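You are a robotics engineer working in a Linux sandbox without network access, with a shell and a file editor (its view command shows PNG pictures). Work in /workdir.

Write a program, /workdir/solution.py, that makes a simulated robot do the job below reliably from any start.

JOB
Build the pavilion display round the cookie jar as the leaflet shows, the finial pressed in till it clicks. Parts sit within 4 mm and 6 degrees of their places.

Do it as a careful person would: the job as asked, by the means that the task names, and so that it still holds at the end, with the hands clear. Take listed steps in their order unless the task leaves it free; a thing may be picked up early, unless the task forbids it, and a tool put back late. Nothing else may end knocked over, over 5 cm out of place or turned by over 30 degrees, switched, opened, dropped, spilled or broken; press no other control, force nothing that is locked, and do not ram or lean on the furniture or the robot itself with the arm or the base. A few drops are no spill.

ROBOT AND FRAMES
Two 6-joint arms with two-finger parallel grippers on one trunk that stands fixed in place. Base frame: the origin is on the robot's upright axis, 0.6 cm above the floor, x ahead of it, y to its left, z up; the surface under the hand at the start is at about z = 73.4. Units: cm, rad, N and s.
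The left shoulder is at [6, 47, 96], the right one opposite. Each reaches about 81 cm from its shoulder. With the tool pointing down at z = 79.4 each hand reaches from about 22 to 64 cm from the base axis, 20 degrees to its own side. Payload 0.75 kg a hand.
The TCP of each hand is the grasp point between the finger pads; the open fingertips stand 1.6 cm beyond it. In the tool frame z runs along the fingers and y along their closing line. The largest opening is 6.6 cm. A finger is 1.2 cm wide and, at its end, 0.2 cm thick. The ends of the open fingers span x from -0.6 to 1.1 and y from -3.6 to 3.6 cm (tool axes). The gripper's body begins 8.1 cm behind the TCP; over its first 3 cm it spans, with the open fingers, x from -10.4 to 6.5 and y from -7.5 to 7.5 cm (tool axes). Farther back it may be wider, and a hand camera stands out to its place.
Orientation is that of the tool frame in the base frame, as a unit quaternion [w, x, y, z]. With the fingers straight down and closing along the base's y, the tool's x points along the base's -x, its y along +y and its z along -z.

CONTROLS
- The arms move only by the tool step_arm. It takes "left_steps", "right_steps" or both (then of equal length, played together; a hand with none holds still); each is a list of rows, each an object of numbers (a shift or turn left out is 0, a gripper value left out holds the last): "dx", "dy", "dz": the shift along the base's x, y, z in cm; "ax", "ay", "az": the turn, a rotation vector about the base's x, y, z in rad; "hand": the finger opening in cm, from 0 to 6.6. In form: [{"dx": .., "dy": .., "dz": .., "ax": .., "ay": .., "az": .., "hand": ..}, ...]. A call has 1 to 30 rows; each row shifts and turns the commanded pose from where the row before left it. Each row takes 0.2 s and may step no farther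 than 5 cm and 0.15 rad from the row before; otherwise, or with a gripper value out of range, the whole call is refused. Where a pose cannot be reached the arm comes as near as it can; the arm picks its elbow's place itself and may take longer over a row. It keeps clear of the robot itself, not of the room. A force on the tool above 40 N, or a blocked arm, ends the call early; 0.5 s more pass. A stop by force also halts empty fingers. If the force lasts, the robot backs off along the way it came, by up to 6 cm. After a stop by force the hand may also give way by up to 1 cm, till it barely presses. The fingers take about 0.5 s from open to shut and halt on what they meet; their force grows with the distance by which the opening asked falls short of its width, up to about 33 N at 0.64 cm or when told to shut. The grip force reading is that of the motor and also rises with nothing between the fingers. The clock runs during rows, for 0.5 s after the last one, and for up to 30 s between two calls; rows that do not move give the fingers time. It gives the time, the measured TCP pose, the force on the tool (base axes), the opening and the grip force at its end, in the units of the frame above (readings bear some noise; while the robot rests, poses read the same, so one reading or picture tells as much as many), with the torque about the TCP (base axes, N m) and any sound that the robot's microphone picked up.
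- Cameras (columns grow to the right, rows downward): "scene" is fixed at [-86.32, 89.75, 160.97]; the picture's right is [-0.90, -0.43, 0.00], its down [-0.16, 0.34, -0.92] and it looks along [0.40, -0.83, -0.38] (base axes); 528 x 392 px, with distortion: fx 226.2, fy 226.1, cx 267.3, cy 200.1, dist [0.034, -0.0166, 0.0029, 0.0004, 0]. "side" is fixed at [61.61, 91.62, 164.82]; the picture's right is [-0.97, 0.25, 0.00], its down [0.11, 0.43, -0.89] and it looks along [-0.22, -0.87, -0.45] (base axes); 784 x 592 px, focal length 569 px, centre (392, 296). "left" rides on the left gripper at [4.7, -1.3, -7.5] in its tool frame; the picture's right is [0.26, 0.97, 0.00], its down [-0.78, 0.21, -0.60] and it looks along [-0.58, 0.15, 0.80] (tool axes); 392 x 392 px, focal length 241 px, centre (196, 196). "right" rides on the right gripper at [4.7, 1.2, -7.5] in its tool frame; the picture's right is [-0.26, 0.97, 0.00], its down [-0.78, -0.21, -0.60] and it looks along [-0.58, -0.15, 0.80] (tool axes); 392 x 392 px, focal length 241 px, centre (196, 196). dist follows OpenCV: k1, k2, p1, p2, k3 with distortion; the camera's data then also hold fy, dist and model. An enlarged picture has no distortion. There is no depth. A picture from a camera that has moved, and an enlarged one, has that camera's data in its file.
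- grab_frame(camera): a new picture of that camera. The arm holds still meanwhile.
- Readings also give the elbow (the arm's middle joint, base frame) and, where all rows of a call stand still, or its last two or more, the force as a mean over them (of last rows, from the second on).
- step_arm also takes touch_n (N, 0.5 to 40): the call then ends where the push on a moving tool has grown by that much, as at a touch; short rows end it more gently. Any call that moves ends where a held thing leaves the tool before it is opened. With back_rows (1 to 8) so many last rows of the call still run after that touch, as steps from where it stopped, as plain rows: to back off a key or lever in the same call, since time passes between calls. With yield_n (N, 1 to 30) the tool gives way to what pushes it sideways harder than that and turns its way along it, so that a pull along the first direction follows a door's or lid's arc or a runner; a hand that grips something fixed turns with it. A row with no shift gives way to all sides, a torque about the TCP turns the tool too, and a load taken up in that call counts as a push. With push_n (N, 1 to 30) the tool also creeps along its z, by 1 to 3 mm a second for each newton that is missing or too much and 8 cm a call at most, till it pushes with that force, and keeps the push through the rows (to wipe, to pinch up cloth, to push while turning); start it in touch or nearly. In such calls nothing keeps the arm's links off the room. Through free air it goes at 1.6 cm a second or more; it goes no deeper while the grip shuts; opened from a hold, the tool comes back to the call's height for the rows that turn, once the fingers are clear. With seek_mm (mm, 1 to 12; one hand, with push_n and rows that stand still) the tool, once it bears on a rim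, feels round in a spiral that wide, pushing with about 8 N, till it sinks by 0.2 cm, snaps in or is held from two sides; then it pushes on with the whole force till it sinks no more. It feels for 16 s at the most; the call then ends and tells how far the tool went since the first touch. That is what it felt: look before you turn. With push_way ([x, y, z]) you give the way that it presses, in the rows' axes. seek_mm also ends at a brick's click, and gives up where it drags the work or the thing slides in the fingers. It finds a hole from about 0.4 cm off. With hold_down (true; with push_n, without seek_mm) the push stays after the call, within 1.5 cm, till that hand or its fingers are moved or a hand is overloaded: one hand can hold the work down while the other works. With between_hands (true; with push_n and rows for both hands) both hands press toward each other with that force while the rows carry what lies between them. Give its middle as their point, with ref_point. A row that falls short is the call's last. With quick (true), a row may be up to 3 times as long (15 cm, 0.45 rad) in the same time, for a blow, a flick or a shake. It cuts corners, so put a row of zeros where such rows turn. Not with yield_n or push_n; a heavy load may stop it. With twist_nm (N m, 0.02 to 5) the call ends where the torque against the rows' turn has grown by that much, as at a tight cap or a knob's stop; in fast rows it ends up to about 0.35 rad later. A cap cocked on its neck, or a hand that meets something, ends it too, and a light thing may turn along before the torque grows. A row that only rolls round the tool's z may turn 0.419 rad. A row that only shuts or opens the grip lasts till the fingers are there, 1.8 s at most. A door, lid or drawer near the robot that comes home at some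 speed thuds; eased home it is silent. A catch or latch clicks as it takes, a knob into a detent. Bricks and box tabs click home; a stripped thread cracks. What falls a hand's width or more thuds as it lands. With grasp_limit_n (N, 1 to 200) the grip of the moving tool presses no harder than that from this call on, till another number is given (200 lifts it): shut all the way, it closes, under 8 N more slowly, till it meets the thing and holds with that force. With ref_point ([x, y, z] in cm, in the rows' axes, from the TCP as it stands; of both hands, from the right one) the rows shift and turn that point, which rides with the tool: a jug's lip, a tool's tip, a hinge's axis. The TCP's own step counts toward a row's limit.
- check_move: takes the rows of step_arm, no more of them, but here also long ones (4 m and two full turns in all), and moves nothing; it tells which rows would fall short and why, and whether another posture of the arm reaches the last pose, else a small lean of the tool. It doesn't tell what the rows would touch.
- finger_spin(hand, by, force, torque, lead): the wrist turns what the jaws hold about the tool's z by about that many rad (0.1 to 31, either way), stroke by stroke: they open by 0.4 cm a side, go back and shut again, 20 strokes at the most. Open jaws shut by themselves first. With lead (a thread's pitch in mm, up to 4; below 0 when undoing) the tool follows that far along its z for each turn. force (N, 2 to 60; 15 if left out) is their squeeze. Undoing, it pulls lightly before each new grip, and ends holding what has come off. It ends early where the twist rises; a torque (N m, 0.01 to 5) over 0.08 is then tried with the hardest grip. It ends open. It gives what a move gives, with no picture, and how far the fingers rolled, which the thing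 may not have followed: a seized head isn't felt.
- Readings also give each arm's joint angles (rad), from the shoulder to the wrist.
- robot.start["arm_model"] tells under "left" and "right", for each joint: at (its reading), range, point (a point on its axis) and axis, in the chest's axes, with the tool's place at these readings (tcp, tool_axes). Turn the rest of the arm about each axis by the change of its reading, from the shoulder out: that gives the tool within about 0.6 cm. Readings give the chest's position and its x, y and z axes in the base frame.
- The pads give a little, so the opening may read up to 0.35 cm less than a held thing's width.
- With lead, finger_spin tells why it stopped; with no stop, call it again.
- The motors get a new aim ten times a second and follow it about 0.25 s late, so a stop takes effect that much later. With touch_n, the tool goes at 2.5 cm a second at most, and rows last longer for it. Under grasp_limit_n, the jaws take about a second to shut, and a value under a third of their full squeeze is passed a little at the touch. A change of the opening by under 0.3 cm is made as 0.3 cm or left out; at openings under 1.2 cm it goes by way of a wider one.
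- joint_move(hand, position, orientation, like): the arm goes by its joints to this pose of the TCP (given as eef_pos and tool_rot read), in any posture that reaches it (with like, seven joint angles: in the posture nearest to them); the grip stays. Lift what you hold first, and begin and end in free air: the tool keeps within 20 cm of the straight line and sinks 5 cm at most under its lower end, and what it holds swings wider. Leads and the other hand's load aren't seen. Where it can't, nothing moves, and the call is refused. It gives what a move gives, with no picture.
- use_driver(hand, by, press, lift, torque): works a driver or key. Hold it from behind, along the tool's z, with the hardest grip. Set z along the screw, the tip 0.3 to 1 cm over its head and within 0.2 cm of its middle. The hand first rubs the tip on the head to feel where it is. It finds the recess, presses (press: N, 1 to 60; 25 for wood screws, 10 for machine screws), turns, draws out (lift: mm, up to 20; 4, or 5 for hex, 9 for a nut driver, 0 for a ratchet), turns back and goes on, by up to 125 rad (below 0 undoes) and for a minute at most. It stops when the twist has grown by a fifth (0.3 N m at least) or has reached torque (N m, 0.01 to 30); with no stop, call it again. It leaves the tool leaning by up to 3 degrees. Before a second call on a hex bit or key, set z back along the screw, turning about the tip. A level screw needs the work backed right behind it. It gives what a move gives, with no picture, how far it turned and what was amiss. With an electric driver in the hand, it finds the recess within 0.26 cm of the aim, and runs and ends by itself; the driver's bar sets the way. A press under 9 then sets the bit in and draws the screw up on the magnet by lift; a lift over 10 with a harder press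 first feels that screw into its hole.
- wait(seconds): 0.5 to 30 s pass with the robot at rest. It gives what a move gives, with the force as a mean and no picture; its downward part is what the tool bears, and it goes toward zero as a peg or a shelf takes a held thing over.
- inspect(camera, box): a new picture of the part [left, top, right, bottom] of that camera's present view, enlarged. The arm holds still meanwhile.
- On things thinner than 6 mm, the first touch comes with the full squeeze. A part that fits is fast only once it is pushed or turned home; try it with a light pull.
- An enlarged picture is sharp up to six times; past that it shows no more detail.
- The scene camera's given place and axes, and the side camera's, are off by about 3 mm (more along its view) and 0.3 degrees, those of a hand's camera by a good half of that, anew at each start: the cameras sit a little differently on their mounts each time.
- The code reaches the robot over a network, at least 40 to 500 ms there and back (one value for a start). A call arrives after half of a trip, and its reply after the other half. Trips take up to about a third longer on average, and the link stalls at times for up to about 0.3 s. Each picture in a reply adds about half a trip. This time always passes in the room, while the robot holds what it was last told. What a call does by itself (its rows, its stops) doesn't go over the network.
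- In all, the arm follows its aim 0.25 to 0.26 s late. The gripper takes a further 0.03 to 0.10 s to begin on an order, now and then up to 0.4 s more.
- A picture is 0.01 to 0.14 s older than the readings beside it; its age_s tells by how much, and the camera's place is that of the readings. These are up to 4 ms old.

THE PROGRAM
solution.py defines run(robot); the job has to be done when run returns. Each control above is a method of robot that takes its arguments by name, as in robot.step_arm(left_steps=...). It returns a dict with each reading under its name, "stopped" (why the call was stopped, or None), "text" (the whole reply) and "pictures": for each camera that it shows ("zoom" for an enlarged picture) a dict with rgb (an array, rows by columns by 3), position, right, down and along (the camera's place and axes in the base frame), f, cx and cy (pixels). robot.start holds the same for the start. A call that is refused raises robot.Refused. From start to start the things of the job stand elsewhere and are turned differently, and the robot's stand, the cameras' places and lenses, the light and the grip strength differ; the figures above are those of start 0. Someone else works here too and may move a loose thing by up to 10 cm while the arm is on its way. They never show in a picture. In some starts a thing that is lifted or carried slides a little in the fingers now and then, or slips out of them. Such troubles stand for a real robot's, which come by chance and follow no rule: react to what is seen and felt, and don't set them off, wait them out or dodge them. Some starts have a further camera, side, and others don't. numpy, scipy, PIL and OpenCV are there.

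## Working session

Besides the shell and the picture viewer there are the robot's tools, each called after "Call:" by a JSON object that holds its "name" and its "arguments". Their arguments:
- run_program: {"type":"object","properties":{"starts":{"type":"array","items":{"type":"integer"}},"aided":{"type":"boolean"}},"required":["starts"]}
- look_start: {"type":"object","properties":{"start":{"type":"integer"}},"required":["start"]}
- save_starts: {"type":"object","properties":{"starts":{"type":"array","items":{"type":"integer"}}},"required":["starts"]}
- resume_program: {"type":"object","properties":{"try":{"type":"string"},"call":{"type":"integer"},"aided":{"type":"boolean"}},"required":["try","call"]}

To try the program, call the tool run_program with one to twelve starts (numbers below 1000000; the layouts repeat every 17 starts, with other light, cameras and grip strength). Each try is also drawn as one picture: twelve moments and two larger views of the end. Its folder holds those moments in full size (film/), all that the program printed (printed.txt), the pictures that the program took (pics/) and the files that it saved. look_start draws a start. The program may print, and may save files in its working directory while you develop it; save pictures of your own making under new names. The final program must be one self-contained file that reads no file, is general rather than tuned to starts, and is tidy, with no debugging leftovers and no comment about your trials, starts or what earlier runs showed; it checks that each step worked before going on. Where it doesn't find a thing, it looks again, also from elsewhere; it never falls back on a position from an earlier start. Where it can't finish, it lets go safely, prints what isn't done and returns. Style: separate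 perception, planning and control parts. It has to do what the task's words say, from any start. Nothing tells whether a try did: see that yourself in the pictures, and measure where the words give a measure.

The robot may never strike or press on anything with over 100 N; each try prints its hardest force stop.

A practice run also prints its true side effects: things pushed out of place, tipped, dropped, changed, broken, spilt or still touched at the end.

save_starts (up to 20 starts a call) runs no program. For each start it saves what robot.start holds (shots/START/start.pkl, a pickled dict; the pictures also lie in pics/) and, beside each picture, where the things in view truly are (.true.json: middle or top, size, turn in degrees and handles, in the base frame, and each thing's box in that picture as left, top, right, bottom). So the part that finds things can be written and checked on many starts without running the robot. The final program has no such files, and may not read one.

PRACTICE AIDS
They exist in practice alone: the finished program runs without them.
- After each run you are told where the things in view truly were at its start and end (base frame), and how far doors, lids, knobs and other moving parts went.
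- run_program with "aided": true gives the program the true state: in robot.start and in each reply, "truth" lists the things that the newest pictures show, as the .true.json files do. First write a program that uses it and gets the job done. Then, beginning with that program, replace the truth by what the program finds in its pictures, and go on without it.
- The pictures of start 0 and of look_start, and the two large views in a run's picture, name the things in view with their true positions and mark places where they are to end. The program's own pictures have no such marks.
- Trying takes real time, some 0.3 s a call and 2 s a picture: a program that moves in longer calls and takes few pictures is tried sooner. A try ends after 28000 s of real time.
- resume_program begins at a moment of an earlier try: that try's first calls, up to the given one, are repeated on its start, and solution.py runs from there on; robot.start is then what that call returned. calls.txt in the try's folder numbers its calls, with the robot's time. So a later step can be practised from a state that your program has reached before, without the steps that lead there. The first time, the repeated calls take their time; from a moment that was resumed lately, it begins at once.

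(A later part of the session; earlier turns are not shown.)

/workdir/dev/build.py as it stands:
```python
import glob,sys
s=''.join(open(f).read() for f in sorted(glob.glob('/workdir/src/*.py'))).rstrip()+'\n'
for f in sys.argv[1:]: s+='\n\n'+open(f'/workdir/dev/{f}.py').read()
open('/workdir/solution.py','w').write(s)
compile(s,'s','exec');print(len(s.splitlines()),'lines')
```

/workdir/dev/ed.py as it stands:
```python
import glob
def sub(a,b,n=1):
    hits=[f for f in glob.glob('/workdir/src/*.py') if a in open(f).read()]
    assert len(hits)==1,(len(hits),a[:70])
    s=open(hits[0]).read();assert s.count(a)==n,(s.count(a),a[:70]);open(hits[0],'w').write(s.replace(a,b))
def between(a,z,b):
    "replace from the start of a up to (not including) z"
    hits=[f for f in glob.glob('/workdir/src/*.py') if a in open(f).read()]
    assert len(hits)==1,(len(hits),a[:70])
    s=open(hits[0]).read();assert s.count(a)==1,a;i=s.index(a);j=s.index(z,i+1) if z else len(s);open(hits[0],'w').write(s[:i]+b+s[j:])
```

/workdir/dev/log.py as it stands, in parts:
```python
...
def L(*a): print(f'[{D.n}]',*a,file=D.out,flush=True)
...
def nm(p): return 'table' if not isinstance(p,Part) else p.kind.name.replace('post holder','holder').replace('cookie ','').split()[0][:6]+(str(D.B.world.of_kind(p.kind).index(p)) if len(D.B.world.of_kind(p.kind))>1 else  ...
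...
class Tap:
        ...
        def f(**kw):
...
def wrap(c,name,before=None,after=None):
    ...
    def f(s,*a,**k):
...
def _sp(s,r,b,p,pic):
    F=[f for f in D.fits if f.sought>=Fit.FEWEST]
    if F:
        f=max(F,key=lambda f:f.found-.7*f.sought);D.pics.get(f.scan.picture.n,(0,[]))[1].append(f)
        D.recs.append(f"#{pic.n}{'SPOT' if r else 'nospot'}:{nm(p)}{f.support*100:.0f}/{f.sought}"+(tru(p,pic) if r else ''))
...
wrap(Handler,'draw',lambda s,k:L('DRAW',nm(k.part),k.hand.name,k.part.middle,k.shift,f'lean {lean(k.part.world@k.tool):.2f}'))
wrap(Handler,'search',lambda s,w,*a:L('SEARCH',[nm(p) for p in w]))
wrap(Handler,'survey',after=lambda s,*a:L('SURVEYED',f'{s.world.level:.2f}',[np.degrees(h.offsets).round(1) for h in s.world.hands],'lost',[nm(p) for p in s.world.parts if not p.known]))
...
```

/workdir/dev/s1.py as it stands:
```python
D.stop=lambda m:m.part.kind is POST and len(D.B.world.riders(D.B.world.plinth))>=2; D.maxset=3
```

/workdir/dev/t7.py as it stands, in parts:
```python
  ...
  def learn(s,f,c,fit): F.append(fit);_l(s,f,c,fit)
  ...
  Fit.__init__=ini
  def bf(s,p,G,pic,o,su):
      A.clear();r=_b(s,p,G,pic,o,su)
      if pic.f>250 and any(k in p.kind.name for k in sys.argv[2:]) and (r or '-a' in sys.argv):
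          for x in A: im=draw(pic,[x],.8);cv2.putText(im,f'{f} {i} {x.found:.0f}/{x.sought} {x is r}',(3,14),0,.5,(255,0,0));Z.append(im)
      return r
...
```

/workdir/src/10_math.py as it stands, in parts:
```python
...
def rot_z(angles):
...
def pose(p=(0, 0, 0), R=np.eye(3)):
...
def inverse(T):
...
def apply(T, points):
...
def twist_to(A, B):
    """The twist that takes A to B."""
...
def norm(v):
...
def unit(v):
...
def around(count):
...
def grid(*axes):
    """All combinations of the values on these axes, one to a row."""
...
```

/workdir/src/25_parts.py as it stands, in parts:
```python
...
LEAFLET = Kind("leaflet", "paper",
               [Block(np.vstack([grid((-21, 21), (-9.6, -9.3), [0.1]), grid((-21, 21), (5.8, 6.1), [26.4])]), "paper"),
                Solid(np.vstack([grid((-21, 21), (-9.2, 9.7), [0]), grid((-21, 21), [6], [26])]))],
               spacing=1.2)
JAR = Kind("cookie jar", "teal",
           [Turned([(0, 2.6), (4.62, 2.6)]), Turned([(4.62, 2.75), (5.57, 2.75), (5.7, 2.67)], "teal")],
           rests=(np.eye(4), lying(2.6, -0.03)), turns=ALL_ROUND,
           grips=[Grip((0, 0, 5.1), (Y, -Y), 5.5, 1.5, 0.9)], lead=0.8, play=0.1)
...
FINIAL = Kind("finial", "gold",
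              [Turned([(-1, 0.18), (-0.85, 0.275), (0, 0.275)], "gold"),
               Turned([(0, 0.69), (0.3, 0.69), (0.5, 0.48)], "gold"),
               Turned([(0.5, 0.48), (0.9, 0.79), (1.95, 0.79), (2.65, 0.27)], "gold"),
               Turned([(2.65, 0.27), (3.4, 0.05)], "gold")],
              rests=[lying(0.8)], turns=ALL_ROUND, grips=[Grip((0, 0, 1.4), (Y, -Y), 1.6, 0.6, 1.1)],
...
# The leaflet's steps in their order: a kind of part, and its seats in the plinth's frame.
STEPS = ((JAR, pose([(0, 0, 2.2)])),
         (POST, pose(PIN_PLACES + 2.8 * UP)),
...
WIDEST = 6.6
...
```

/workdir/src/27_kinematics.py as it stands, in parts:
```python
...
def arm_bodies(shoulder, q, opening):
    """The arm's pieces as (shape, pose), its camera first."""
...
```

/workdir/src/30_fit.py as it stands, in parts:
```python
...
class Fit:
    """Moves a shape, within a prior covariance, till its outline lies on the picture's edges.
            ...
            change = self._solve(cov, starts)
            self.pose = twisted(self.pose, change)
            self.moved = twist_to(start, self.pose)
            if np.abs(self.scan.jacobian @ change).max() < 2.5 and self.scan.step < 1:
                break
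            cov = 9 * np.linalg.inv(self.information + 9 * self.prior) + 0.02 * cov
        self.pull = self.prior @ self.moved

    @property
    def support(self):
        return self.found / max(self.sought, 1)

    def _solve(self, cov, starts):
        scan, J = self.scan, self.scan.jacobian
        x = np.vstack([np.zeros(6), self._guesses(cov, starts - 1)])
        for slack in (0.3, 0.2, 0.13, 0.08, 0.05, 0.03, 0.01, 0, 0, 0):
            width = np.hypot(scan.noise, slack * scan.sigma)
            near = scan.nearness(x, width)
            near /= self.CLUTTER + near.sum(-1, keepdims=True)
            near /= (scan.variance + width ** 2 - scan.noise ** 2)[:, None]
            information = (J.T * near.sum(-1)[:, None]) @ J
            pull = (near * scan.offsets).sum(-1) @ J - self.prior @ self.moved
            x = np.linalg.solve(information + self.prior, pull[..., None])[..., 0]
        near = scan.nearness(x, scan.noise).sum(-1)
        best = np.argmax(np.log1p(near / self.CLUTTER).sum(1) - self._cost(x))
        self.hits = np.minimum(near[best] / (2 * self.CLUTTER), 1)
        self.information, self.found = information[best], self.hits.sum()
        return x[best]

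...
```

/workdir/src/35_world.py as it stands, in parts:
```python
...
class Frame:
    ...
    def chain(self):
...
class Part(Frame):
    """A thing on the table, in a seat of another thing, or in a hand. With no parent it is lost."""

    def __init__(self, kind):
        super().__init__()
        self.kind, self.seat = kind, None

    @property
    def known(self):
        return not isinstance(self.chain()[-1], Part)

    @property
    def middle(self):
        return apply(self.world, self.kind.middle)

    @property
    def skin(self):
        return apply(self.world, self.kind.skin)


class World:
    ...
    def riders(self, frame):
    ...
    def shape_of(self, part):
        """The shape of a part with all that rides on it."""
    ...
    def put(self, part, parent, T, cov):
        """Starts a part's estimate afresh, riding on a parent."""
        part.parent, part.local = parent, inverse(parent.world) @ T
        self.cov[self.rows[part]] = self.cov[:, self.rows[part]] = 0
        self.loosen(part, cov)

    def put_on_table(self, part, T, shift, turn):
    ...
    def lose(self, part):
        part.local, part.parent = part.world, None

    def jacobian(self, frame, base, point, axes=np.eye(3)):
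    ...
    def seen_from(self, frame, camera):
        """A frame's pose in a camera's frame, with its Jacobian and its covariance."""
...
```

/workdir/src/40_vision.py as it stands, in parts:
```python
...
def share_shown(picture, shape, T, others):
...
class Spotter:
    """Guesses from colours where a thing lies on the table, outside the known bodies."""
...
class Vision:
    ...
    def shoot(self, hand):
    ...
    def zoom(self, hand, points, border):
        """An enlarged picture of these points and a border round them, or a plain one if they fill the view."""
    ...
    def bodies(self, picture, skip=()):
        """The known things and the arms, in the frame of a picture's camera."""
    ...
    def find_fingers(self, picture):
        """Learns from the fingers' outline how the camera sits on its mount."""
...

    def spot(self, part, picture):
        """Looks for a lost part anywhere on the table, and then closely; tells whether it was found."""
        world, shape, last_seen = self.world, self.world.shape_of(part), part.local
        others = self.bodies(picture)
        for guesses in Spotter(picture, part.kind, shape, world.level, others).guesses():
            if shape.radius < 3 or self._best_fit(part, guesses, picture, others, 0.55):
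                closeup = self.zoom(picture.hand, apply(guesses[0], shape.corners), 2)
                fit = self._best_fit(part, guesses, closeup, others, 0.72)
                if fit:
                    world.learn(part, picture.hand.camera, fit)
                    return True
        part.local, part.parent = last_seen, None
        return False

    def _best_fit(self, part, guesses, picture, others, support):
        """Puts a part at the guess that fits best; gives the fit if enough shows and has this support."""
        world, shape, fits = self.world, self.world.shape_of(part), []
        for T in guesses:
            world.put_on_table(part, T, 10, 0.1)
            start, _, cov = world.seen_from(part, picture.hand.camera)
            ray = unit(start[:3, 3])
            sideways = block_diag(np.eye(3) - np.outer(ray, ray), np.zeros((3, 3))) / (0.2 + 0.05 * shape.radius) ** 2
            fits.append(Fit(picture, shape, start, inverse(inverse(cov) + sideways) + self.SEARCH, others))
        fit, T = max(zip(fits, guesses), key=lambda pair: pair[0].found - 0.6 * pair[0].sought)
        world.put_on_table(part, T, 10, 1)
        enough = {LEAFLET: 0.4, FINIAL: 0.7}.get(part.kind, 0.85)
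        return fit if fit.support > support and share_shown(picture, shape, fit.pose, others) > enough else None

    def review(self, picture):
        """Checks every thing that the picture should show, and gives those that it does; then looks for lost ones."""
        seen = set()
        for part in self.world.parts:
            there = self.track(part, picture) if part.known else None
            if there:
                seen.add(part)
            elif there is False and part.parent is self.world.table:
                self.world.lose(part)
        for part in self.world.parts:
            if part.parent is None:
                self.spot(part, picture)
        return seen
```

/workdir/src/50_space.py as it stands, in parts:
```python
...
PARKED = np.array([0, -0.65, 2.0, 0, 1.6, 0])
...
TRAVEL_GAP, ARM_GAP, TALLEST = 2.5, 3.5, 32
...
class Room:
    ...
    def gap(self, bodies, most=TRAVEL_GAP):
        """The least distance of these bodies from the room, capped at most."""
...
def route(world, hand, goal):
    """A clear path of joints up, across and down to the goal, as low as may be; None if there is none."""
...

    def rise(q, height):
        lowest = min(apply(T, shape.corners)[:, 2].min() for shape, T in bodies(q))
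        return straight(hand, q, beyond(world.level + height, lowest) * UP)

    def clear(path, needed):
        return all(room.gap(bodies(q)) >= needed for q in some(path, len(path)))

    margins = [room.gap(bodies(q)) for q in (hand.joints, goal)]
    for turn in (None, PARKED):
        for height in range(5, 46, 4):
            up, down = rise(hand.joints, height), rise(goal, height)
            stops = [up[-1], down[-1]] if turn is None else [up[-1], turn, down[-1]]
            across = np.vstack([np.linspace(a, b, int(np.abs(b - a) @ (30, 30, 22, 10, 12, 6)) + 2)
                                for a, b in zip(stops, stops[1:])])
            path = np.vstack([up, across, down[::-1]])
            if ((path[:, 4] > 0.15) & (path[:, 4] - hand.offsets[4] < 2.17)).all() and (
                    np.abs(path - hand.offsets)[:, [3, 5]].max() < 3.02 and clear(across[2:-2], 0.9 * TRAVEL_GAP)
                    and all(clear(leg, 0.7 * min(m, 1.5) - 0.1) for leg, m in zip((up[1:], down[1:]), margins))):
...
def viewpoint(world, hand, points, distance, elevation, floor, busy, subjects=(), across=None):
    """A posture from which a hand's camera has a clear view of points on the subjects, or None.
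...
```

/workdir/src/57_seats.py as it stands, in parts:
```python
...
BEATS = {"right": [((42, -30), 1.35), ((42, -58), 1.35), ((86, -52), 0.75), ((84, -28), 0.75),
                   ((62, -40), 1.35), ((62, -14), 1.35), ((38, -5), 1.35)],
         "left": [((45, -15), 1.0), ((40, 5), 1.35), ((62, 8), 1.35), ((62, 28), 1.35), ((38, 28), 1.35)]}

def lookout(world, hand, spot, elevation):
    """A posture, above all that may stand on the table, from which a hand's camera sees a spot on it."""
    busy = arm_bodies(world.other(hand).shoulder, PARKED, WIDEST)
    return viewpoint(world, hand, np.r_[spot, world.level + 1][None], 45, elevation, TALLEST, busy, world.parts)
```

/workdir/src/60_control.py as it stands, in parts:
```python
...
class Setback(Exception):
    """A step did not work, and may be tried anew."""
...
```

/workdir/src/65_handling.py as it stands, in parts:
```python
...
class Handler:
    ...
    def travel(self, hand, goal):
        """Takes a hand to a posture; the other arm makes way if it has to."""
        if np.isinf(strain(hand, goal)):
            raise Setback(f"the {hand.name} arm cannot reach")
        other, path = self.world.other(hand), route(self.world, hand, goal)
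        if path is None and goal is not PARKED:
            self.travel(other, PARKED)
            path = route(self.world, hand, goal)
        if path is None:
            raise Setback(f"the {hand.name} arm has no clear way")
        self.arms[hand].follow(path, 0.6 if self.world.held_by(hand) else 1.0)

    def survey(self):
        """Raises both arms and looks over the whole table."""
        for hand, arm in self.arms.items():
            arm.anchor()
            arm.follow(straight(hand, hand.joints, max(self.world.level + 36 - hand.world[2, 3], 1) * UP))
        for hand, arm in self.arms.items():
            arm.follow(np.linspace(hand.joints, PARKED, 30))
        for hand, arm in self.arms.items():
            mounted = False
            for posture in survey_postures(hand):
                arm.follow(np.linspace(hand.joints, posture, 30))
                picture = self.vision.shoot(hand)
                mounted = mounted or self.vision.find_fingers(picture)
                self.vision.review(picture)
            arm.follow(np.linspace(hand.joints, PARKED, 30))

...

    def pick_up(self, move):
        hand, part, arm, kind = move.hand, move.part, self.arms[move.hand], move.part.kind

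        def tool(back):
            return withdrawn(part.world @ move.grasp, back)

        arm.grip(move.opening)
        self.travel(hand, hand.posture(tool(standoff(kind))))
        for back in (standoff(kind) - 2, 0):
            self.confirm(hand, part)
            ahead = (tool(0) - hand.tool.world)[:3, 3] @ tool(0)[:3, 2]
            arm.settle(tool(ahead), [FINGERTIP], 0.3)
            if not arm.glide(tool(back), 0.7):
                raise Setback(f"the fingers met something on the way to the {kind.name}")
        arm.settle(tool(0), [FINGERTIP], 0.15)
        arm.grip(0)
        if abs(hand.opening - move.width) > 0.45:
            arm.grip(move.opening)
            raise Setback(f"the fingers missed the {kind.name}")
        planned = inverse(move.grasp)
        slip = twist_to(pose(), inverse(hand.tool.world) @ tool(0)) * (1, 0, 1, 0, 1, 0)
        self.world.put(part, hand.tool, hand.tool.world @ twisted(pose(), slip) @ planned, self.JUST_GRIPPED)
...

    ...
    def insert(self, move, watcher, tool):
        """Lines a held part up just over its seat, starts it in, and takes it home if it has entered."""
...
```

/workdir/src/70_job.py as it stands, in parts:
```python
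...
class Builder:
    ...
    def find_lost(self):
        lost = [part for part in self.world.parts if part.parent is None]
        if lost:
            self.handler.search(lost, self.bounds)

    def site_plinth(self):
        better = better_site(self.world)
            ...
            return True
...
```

View /workdir/start0/pics/000_side.png

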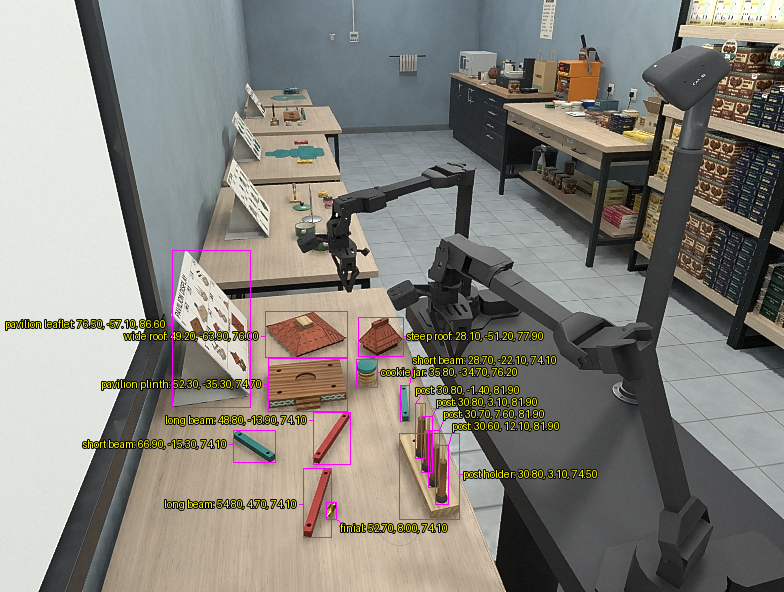

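```bash
cd /workdir/dev; cat > /tmp/e.py <<'EOF'
import sys;sys.path.insert(0,'/workdir/dev')
from ed import *
sub("STEPS = ((JAR, pose([(0, 0, 2.2)])),","STEPS = ((JAR, pose([(0, 0, 2.0)])),")
sub("        self.kind, self.seat = kind, None\n","        self.kind, self.seat, self.hint = kind, None, None\n")
sub('''"""A thing on the table, in a seat of another thing, or in a hand. With no parent it is lost."""''',
    '''"""A thing on the table, in a seat of another thing, or in a hand.

    With no parent it is lost; its hint is then where it was last seen or glimpsed, if anywhere.
    """''')
sub("        part.parent, part.local = parent, inverse(parent.world) @ T\n","        part.parent, part.local, part.seat = parent, inverse(parent.world) @ T, None\n")
sub("        part.local, part.parent = part.world, None\n","        part.hint, part.local, part.parent = part.middle, part.world, None\n")
sub('''    def _solve(self, cov, starts):''','''    @property
    def merit(self):
        """Ranks rival fits of one thing. Holes count most, as they tell which way round it lies."""
        if self.sought < self.FEWEST:
            return -np.inf
        return (self.hits - 0.6) @ np.where(self.scan.materials == "dark", 4, 1)

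    def _solve(self, cov, starts):''')
between('''    def spot(self, part, picture):''','''    def review(self, picture):''','''    def spot(self, part, picture):
        """Looks for a lost part anywhere on the table, and then closely; tells whether it was found."""
        world, shape, others = self.world, self.world.shape_of(part), self.bodies(picture)
        for guesses in Spotter(picture, part.kind, shape, world.level, others).guesses():
            if shape.radius > 3 and self._best_fit(part, guesses, picture, others).support < 0.55:
                continue
            closeup = self.zoom(picture.hand, np.vstack([apply(T, shape.corners) for T in guesses]), 2)
            fit = self._best_fit(part, guesses, closeup, others)
            if fit.support > 0.72:
                back = inverse(picture.hand.camera.world)
                shown = min(share_shown(closeup, shape, T, others) for T in [fit.pose, *(back @ guesses[:2])])
                if shown > {LEAFLET: 0.3, FINIAL: 0.6}.get(part.kind, 0.85):
                    world.learn(part, picture.hand.camera, fit)
                    return True
                world.lose(part)
        part.parent = None
        return False

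    def _best_fit(self, part, guesses, picture, others):
        """Puts a part at the guess that fits best, and gives that fit."""
        world, shape, fits = self.world, self.world.shape_of(part), []
        for T in guesses:
            world.put_on_table(part, T, 10, 0.1)
            start, _, cov = world.seen_from(part, picture.hand.camera)
            ray = unit(start[:3, 3])
            sideways = block_diag(np.eye(3) - np.outer(ray, ray), np.zeros((3, 3))) / (0.2 + 0.05 * shape.radius) ** 2
            fits.append(Fit(picture, shape, start, inverse(inverse(cov) + sideways) + self.SEARCH, others))
        fit, T = max(zip(fits, guesses), key=lambda pair: pair[0].merit)
        world.put_on_table(part, T, 10, 1)
        return fit

''')
sub('''        for height in range(5, 46, 4):''','''        for height in np.arange(max([5 if load else 12] + [h + TRAVEL_GAP for h in unseen]), 46, 4):''')
sub('''    margins = [room.gap(bodies(q)) for q in (hand.joints, goal)]
''','''    margins = [room.gap(bodies(q)) for q in (hand.joints, goal)]
    unseen = [apply(part.kind.rests[0], world.shape_of(part).corners)[:, 2].max() for part in world.riders(None)]
''')
between('''def lookout(world, hand, spot, elevation):''',None,'''def lookout(world, hand, spot, elevation=1.35):
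    """A posture, above all that may stand on the table, from which a hand's camera sees a spot on it; or None."""
    busy = arm_bodies(world.other(hand).shoulder, PARKED, WIDEST)
    return viewpoint(world, hand, np.r_[spot[:2], world.level + 1][None], 45, elevation, TALLEST, busy)


def search_spots(part):
    """Spots on the table at which to look for a lost thing, the likeliest first."""
    spots = grid((28, 50, 72), np.arange(-72, 40, 22), [0])
    if part.hint is None:
        return list(spots)
    hint = part.hint * (1, 1, 0)
    return [hint, *(hint + 12 * rot_z(around(4)) @ X), *spots[np.argsort(norm(spots - hint))]]


''')
between('''        for hand, arm in self.arms.items():
            mounted = False''','''    def pick_up(self, move):''','''        for hand in self.world.hands[::-1]:
            mounted = False
            for spot, elevation in BEATS[hand.name]:
                picture = self.look(hand, spot, elevation)
                if picture:
                    mounted = mounted or self.vision.find_fingers(picture)
                    self.vision.review(picture)
            self.travel(hand, PARKED)

    def look(self, hand, spot, elevation=1.35):
        """A picture of a spot on the table from high up, or None if the hand cannot get one."""
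        posture = lookout(self.world, hand, spot, elevation)
        if posture is None:
            return None
        self.travel(hand, posture)
        return self.vision.shoot(hand)

    def search(self, part):
        """Looks from one place after another till a lost thing is found."""
        for spot in search_spots(part):
            hand = min(self.world.hands, key=lambda hand: norm(spot - hand.shoulder))
            self.travel(self.world.other(hand), PARKED)
            picture = self.look(hand, spot)
            if picture:
                self.vision.review(picture)
            if part.known:
                return

    def confirm(self, hand, part):
        """Makes sure that a part ahead of a hand is still where the hand is going."""
        before = part.world
        seen = self.vision.review(self.vision.shoot(hand))
        change = twist_to(before, part.world)
        missed = [link for link in part.chain() if isinstance(link, Part) and link not in seen]
        if part in missed:
            self.world.lose(missed[-1])
        if part in missed or norm(change[:3]) > 2 or norm(change[3:]) > 0.3:
            raise Setback(f"the {part.kind.name} is not where it was")

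''')
sub('''        other, path = self.world.other(hand), route(self.world, hand, goal)
''','''        if np.abs(goal - hand.joints).max() < 0.06 and goal is PARKED:
            return
        other, path = self.world.other(hand), route(self.world, hand, goal)
''')
sub('''            if part.parent is None:
                self.spot(part, picture)
        return seen''','''            if part.parent is None and self.spot(part, picture):
                seen.add(part)
        return seen''')
sub('''"""Checks every thing that the picture should show, and gives those that it does; then looks for lost ones."""''','''"""Checks every thing that the picture should show, and looks for lost ones; gives those that it shows."""''')
between('''        lost = [part for part in self.world.parts if part.parent is None]''','''    def site_plinth''','''        for part in self.world.parts:
            if part.parent is None:
                self.handler.search(part)

''')
EOF
python /tmp/e.py
python - <<'EOF'
s=open('/workdir/dev/log.py').read()
s=s.replace("wrap(Handler,'search',lambda s,w,*a:L('SEARCH',[nm(p) for p in w]))","wrap(Handler,'search',lambda s,p,*a:L('SEARCH',nm(p),p.hint))")
s=s.replace("f=max(F,key=lambda f:f.found-.7*f.sought);","f=max([f for f in F if f.scan.picture is F[-1].scan.picture],key=lambda f:f.merit);")
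open('/workdir/dev/log.py','w').write(s)
s=open('/workdir/dev/t7.py').read()
s=s.replace("def bf(s,p,G,pic,o,su):","def bf(s,p,G,pic,o):").replace("r=_b(s,p,G,pic,o,su)","r=_b(s,p,G,pic,o)").replace("(r or '-a' in sys.argv)","(r.support>.72 or '-a' in sys.argv)")
open('/workdir/dev/t7.py','w').write(s)
EOF
python t7.py 4,13,7,19 & python t7.py 28,29,31,33; wait; echo 'D.maxset=5' > s1.py; python build.py log s1
```

```text
4 10s |0 z PLINTH100 z LEAFLE100 z STEEP 100 z z COOKIE100 z z z FINIAL90 |1 z WIDE R97 |2 |3 z z |4 |5 z z LONG B98 z z SHORT 99 |6 z z LONG B100 z |7 z POST H91 z |8 z SHORT 97 |9 |10 |11
    plin 0.1/1; leaf 0.4/1; wide 0.1/0; stee 0.1/0; post 0.2/0; cook 0.2/0; long 0.1/0; long 0.1/0; shor 0.2/0; shor 0.2/0; fini 0.1/0 dz 0.11 [ 1.4 -0.1 -0.6 -3.6  0.7  0.8] [ 0.1 -0.6  0.8 -0.8 -0.5  4.2]
13 11s |0 z PLINTH100 LEAFLE95 z z z COOKIE97 z z z z z z z FINIAL98 |1 z WIDE R100 z STEEP 100 |2 |3 |4 z z |5 z LONG B99 z LONG B83 z z |6 z z SHORT 100 z |7 z POST H96 |8 z SHORT 100 |9 |10 |11
    plin 0.4/0; leaf 0.9/1; wide 0.5/0; stee 0.2/0; post 0.4/0; cook 0.5/0; long 0.5/1; long 0.5/0; shor 0.5/1; shor 0.4/1; fini 0.5/0 dz 0.15 [ 0.7 -0.2 -0.4 -3.1 -1.1 -0.3] [-0.4 -0.7  0.6 -0.6  0.7 -1.4]
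7 11s |0 z z z STEEP 100 z COOKIE98 z z z |1 z |2 z LEAFLE100 |3 |4 z WIDE R100 |5 z PLINTH100 |6 z SHORT 100 |7 z z z |8 z POST H98 z z z z z SHORT 99 |9 z LONG B99 z LONG B99 z FINIAL77 |10 |11
    plin 0.7/0; leaf 1.1/1; wide 0.9/0; stee 0.7/0; post 0.5/1; cook 0.7/0; long 0.6/1; long 0.6/1; shor 0.9/1; shor 0.9/0; fini 1.3/90 dz -0.29 [-1.4  0.5 -0.3  1.6 -1.3  3.6] [ 0.7  0.   0.7 -3.8  0.7  1.3]
19 10s |0 z z STEEP 100 z COOKIE89 z z z SHORT 100 z FINIAL85 |1 z LEAFLE97 z WIDE R100 |2 |3 z |4 |5 z PLINTH100 z LONG B98 z |6 z |7 z z z z z SHORT 100 |8 z POST H87 z LONG B99 |9 |10 |11
    plin 0.7/0; leaf 0.6/1; wide 0.7/1; stee 0.6/1; post 0.7/1; cook 0.7/0; long 0.6/0; long 0.7/0; shor 0.5/1; shor 0.7/1; fini 0.6/1 dz 0.08 [-1.2  0.5 -0.7  4.7  2.4  0. ] [-0.9 -0.9  1.1  4.4 -1.  -0. ]
28 10s |0 z PLINTH99 z z z COOKIE100 z LONG B100 z z z z z |1 z LEAFLE100 z WIDE R99 z STEEP 100 |2 |3 z z |4 |5 z z LONG B100 z SHORT 98 z z FINIAL98 |6 z POST H84 |7 |8 |9 |10 |11
    plin 0.1/0; leaf 0.3/1; wide 0.1/0; stee 0.3/0; post 0.1/0; cook 0.0/0; long 0.1/0; long 0.1/0; shor 0.1/0; short beam LOST; fini 1.8/91 dz -0.32 [-0.5  0.5 -0.3  1.8  0.6  3.5] [-0.5  0.   0.5  1.  -0.1  0.3]
29 12s |0 z z LEAFLE86 z WIDE R94 z STEEP 100 z z z z z FINIAL97 |1 |2 |3 |4 |5 z COOKIE98 z z z z z SHORT 100 |6 z PLINTH96 z LONG B100 z z |7 z z SHORT 100 |8 z POST H86 z LONG B100 |9 |10 |11
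    plin 0.4/0; leaf 0.5/0; wide 0.5/0; stee 0.6/0; post 0.4/1; cook 0.4/0; long 0.4/0; long 0.4/0; shor 0.4/0; shor 0.4/1; fini 0.4/0 dz 0.50 [ 1.2 -0.4 -0.5 -2.2  0.2  0.1] [-1.1 -1.3  1.2  4.2 -2.3  2.8]
31 10s |0 z LEAFLE99 z WIDE R100 z STEEP 99 z COOKIE97 z LONG B100 z FINIAL90 |1 |2 |3 |4 |5 z PLINTH100 z z |6 z z |7 z SHORT 100 |8 z POST H92 z z SHORT 100 |9 z LONG B100 |10 |11
    plin 1.0/0; leaflet ?; wide 1.2/0; stee 1.1/1; post 0.7/1; cook 1.0/0; long 0.8/1; long 0.9/0; shor 1.2/1; shor 0.9/1; fini 0.9/2 dz 0.60 [ 1.6 -0.8 -0.2 -2.   1.3  3.4] [-1.  -0.9  0.4  4.9 -2.4  0.8]
33 13s |0 z z LEAFLE100 z WIDE R100 z STEEP 100 z z z z z |1 |2 |3 z z |4 |5 z z SHORT 100 |6 z PLINTH99 z z z LONG B100 z |7 z z COOKIE99 z FINIAL81 |8 z z z SHORT 100 |9 z z LONG B100 |10 z |11 z
    plin 0.5/0; leaf 0.3/0; wide 0.5/0; stee 0.5/0; post holder LOST; cook 0.4/0; long 0.4/0; long 0.4/0; shor 0.4/0; shor 0.5/0; fini 0.4/0 dz 0.31 [ 0.6 -0.  -0.6 -1.2  2.3  2.2] [-1.  -1.1  1.4  2.5  0.2  1. ]
2114 lines
```

Call:
{"name": "run_program", "arguments": {"starts": [13,4,1,2,7,10], "aided": true}}

```text
start 13: the program ran to its end; ended at 1131 s after 696 calls; force stops 0; side effects: joglo short1 on the floor; joglo short2 is still touched; picture: runs/016_start13/film.png
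truly, at the start (base frame, cm): pavilion plinth middle [35.4, -21.1, 76.1], turned 83.0 degrees; post middle [33.9, 13.9, 83.2], turned -77.0 degrees; post middle [34.9, 9.5, 83.2], turned -77.0 degrees; post middle [36.0, 5.2, 83.2], turned -77.0 degrees; post middle [37.0, 0.8, 83.2], turned -77.0 degrees; cookie jar middle [52.3, -35.4, 77.5], turned -141.0 degrees; long beam middle [49.6, -20.8, 75.5], turned -83.0 degrees; long beam middle [61.2, -3.6, 75.5], turned -103.0 degrees; short beam middle [45.8, 21.8, 75.5], turned -27.0 degrees; short beam middle [51.4, 5.7, 75.5], turned -95.0 degrees; wide roof middle [44.4, -56.3, 77.4], turned -99.0 degrees; steep roof middle [26.5, -59.1, 79.2], turned 162.0 degrees; post holder middle [36.0, 5.2, 75.9], turned -77.0 degrees; pavilion leaflet middle [70.5, -49.4, 87.9], turned -91.0 degrees
truly, at the end (base frame, cm):

start 4: the program ran to its end; ended at 310 s after 274 calls; force stops 0; side effects: none; picture: runs/016_start4/film.png
truly, at the start (base frame, cm): pavilion plinth middle [50.0, -39.9, 75.0], turned -6.0 degrees; post middle [33.4, 12.1, 82.2], turned -105.0 degrees; post middle [32.2, 7.8, 82.2], turned -105.0 degrees; post middle [31.0, 3.5, 82.2], turned -105.0 degrees; post middle [29.9, -0.9, 82.2], turned -105.0 degrees; cookie jar middle [39.3, -23.2, 76.5], turned -134.0 degrees; long beam middle [52.8, 8.5, 74.4], turned -29.0 degrees; long beam middle [63.7, -17.0, 74.4], turned 106.0 degrees; short beam middle [50.4, -15.1, 74.4], turned 87.0 degrees; short beam middle [39.5, 12.0, 74.4], turned -94.0 degrees; wide roof middle [39.0, -68.2, 76.3], turned 86.0 degrees; steep roof middle [28.7, -46.2, 78.2], turned -83.0 degrees; finial middle [27.1,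 -32.4, 74.4], turned -62.0 degrees; post holder middle [31.0, 3.5, 74.8], turned -105.0 degrees
truly, at the end (base frame, cm): pavilion plinth middle [50.0, -39.9, 75.0], turned -6.0 degrees; post middle [33.3, 12.1, 82.2], turned -105.0 degrees; post middle [32.2, 7.7, 82.2], turned -110.0 degrees; post middle [56.6, -44.4, 82.6], turned -158.0 degrees; post middle [57.7, -34.5, 82.6], turned -157.0 degrees; cookie jar middle [50.2, -38.6, 78.5], turned -165.0 degrees; long beam middle [52.8, 8.5, 74.4], turned -29.0 degrees; long beam middle [63.7, -17.0, 74.4], turned 106.0 degrees; short beam middle [50.4, -15.1, 74.4], turned 87.0 degrees; short beam middle [39.5, 12.0, 74.4], turned -94.0 degrees; wide roof middle [39.0, -68.2, 76.3], turned 86.0 degrees; steep roof middle [28.7, -46.2, 78.2], turned -83.0 degrees; finial middle [27.1, -32.4, 74.4], turned -62.0 degrees; post holder middle [31.0, 3.4, 74.8], turned -105.0 degrees

start 1: the program ran to its end; ended at 1414 s after 1063 calls; force stops 0; side effects: none; picture: runs/016_start1/film.png
truly, at the start (base frame, cm): pavilion plinth middle [36.3, -11.2, 75.3], turned -1.0 degrees; post middle [30.1, 22.1, 82.4], turned -91.0 degrees; post middle [30.0, 17.6, 82.4], turned -91.0 degrees; post middle [30.0, 13.1, 82.4], turned -91.0 degrees; post middle [29.9, 8.6, 82.4], turned -91.0 degrees; cookie jar middle [30.4, -32.4, 76.7], turned -59.0 degrees; long beam middle [64.0, -8.4, 74.7], turned -45.0 degrees; long beam middle [67.2, 9.9, 74.7], turned 74.0 degrees; short beam middle [51.6, 5.8, 74.7], turned -138.0 degrees; short beam middle [51.5, 19.2, 74.7], turned 7.0 degrees; wide roof middle [52.2, -42.6, 76.6], turned 54.0 degrees; steep roof middle [30.1, -47.7,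 78.4], turned 153.0 degrees; finial middle [52.5, -18.4, 74.7], turned 107.0 degrees; post holder middle [30.0, 13.1, 75.1], turned -91.0 degrees
truly, at the end (base frame, cm): pavilion plinth middle [36.4, -11.2, 75.3], turned -1.0 degrees; post middle [29.5, -4.9, 82.8], turned -94.0 degrees; post middle [29.3, -14.9, 82.8], turned -160.0 degrees; post middle [43.3, -15.1, 82.8], turned -92.0 degrees; post middle [43.4, -5.1, 82.8], turned -125.0 degrees; cookie jar middle [36.4, -9.9, 78.7], turned -47.0 degrees; long beam middle [36.5, -5.0, 87.5], turned -1.0 degrees; long beam middle [36.3, -15.0, 87.5], turned -1.0 degrees; short beam middle [29.4, -9.9, 89.1], turned -91.0 degrees; short beam middle [43.4, -10.1, 89.1], turned -91.0 degrees; wide roof middle [36.4, -10.1, 92.6], turned -1.0 degrees; steep roof middle [57.7, -3.8, 76.9], turned -47.0 degrees; finial middle [53.7, -7.4, 74.9], turned -45.0 degrees; post holder middle [30.0, 13.3, 75.1], turned -92.0 degrees; pavilion leaflet middle [79.4, -48.8, 87.2], turned -86.0 degrees
solution.py:991: RuntimeWarning: Mean of empty slice.
  anchor = points[materials == self.kind.colour].mean(0)
  ret = um.true_divide(

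start 2: the program ran to its end; ended at 1933 s after 1659 calls; force stops 0; side effects: none; picture: runs/016_start2/film.png
truly, at the start (base frame, cm): pavilion plinth middle [65.4, -13.4, 75.9], turned 103.0 degrees; post middle [31.8, 22.7, 83.0], turned -85.0 degrees; post middle [32.2, 18.2, 83.0], turned -85.0 degrees; post middle [32.6, 13.7, 83.0], turned -85.0 degrees; post middle [33.0, 9.3, 83.0], turned -85.0 degrees; cookie jar middle [46.2, -35.4, 77.3], turned -149.0 degrees; long beam middle [49.3, -4.8, 75.3], turned 107.0 degrees; long beam middle [45.0, 16.4, 75.3], turned 141.0 degrees; short beam middle [67.9, 11.8, 75.3], turned -153.0 degrees; short beam middle [34.8, -12.8, 75.3], turned 45.0 degrees; wide roof middle [47.1, -53.4, 77.2], turned -171.0 degrees; steep roof middle [47.5, -20.6, 79.0], turned 82.0 degrees; finial middle [34.5, -28.2, 75.3], turned 166.0 degrees; post holder middle [32.6, 13.7, 75.7], turned -85.0 degrees
truly, at the end (base frame, cm): pavilion plinth middle [54.1, -16.3, 75.9], turned 103.0 degrees; post middle [49.6, -24.6, 83.4], turned -108.0 degrees; post middle [46.4, -10.9, 83.4], turned 174.0 degrees; post middle [59.4, -22.2, 83.4], turned -150.0 degrees; post middle [56.1, -8.6, 83.4], turned -107.0 degrees; cookie jar middle [53.0, -16.5, 79.3], turned -146.0 degrees; long beam middle [48.0, -17.8, 88.1], turned -77.0 degrees; long beam middle [57.7, -15.5, 88.1], turned -76.0 degrees; short beam middle [54.5, -23.5, 89.6], turned 13.0 degrees; short beam middle [51.2, -9.8, 89.6], turned 14.0 degrees; wide roof middle [52.9, -16.7, 93.1], turned 103.0 degrees; steep roof middle [28.5, -26.9, 78.6], turned -13.0 degrees; finial middle [34.4, -28.1, 75.4], turned -54.0 degrees;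 post holder middle [32.5, 13.8, 75.7], turned -84.0 degrees

start 7: the program ran to its end; ended at 1243 s after 1078 calls; force stops 0; side effects: none; picture: runs/016_start7/film.png
truly, at the start (base frame, cm): pavilion plinth middle [46.1, -2.7, 75.8], turned -178.0 degrees; post middle [27.3, 29.2, 82.9], turned -68.0 degrees; post middle [29.0, 25.0, 82.9], turned -68.0 degrees; post middle [30.6, 20.8, 82.9], turned -68.0 degrees; post middle [32.3, 16.6, 82.9], turned -68.0 degrees; cookie jar middle [37.9, -45.5, 77.2], turned 88.0 degrees; long beam middle [38.9, 26.2, 75.2], turned 93.0 degrees; long beam middle [45.6, 22.5, 75.2], turned -81.0 degrees; short beam middle [62.7, 9.9, 75.2], turned 65.0 degrees; short beam middle [65.1, 25.9, 75.2], turned 38.0 degrees; wide roof middle [55.0, -46.9, 77.1], turned 105.0 degrees; steep roof middle [44.3, -26.1, 78.9], turned 162.0 degrees; finial middle [41.4, 32.8, 75.2], turned -55.0 degrees; post holder middle [30.6, 20.8, 75.6], turned -68.0 degrees
truly, at the end (base frame, cm): pavilion plinth middle [46.1, -2.7, 75.8], turned -178.0 degrees; post middle [53.0, 1.4, 83.3], turned 2.0 degrees; post middle [38.9, 0.8, 83.3], turned -90.0 degrees; post middle [39.3, -9.2, 83.3], turned -135.0 degrees; post middle [53.3, -8.6, 83.3], turned -139.0 degrees; cookie jar middle [46.1, -3.9, 79.2], turned -151.0 degrees; long beam middle [45.9, 1.1, 88.0], turned -177.0 degrees; short beam middle [39.2, -4.2, 89.6], turned 93.0 degrees; wide roof middle [46.2, -4.0, 93.1], turned -177.0 degrees; steep roof middle [46.2, -4.0, 98.5], turned 3.0 degrees; finial middle [41.4, 32.8, 75.2], turned -54.0 degrees; post holder middle [30.6, 20.9, 75.6], turned -68.0 degrees

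start 10: the program ran to its end; ended at 191 s after 135 calls; force stops 0; side effects: none; picture: runs/016_start10/film.png
truly, at the start (base frame, cm): pavilion plinth middle [39.1, -27.3, 75.3], turned -164.0 degrees; post middle [32.2, 13.7, 82.4], turned -80.0 degrees; post middle [32.9, 9.2, 82.4], turned -80.0 degrees; post middle [33.6, 4.8, 82.4], turned -80.0 degrees; post middle [34.4, 0.4, 82.4], turned -80.0 degrees; cookie jar middle [61.5, -29.3, 76.7], turned -35.0 degrees; long beam middle [36.5, -11.5, 74.7], turned -10.0 degrees; long beam middle [51.0, 5.8, 74.7], turned -106.0 degrees; short beam middle [58.5, 3.2, 74.7], turned 93.0 degrees; short beam middle [63.4, -13.2, 74.7], turned 110.0 degrees; wide roof middle [50.0, -56.8, 76.6], turned 71.0 degrees; steep roof middle [30.4, -51.7, 78.4], turned 24.0 degrees; finial middle [43.4, 14.9, 74.7], turned 165.0 degrees; post holder middle [33.6, 4.8, 75.1], turned -80.0 degrees
truly, at the end (base frame, cm): pavilion plinth middle [39.1, -27.3, 75.3], turned -164.0 degrees; post middle [32.2, 13.7, 82.4], turned -81.0 degrees; post middle [32.9, 9.2, 82.4], turned -81.0 degrees; post middle [33.6, 4.8, 82.4], turned -81.0 degrees; post middle [34.3, 0.4, 82.4], turned -82.0 degrees; cookie jar middle [39.4, -28.5, 78.7], turned -51.0 degrees; long beam middle [36.5, -11.5, 74.7], turned -10.0 degrees; long beam middle [51.0, 5.8, 74.7], turned -106.0 degrees; short beam middle [58.5, 3.2, 74.7], turned 93.0 degrees; short beam middle [63.4, -13.2, 74.7], turned 110.0 degrees; wide roof middle [50.0, -56.8, 76.6], turned 71.0 degrees; steep roof middle [30.4, -51.7, 78.4], turned 24.0 degrees; finial middle [43.4, 14.9, 74.7], turned 165.0 degrees; post holder middle [33.6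, 4.8, 75.1], turned -81.0 degrees
```

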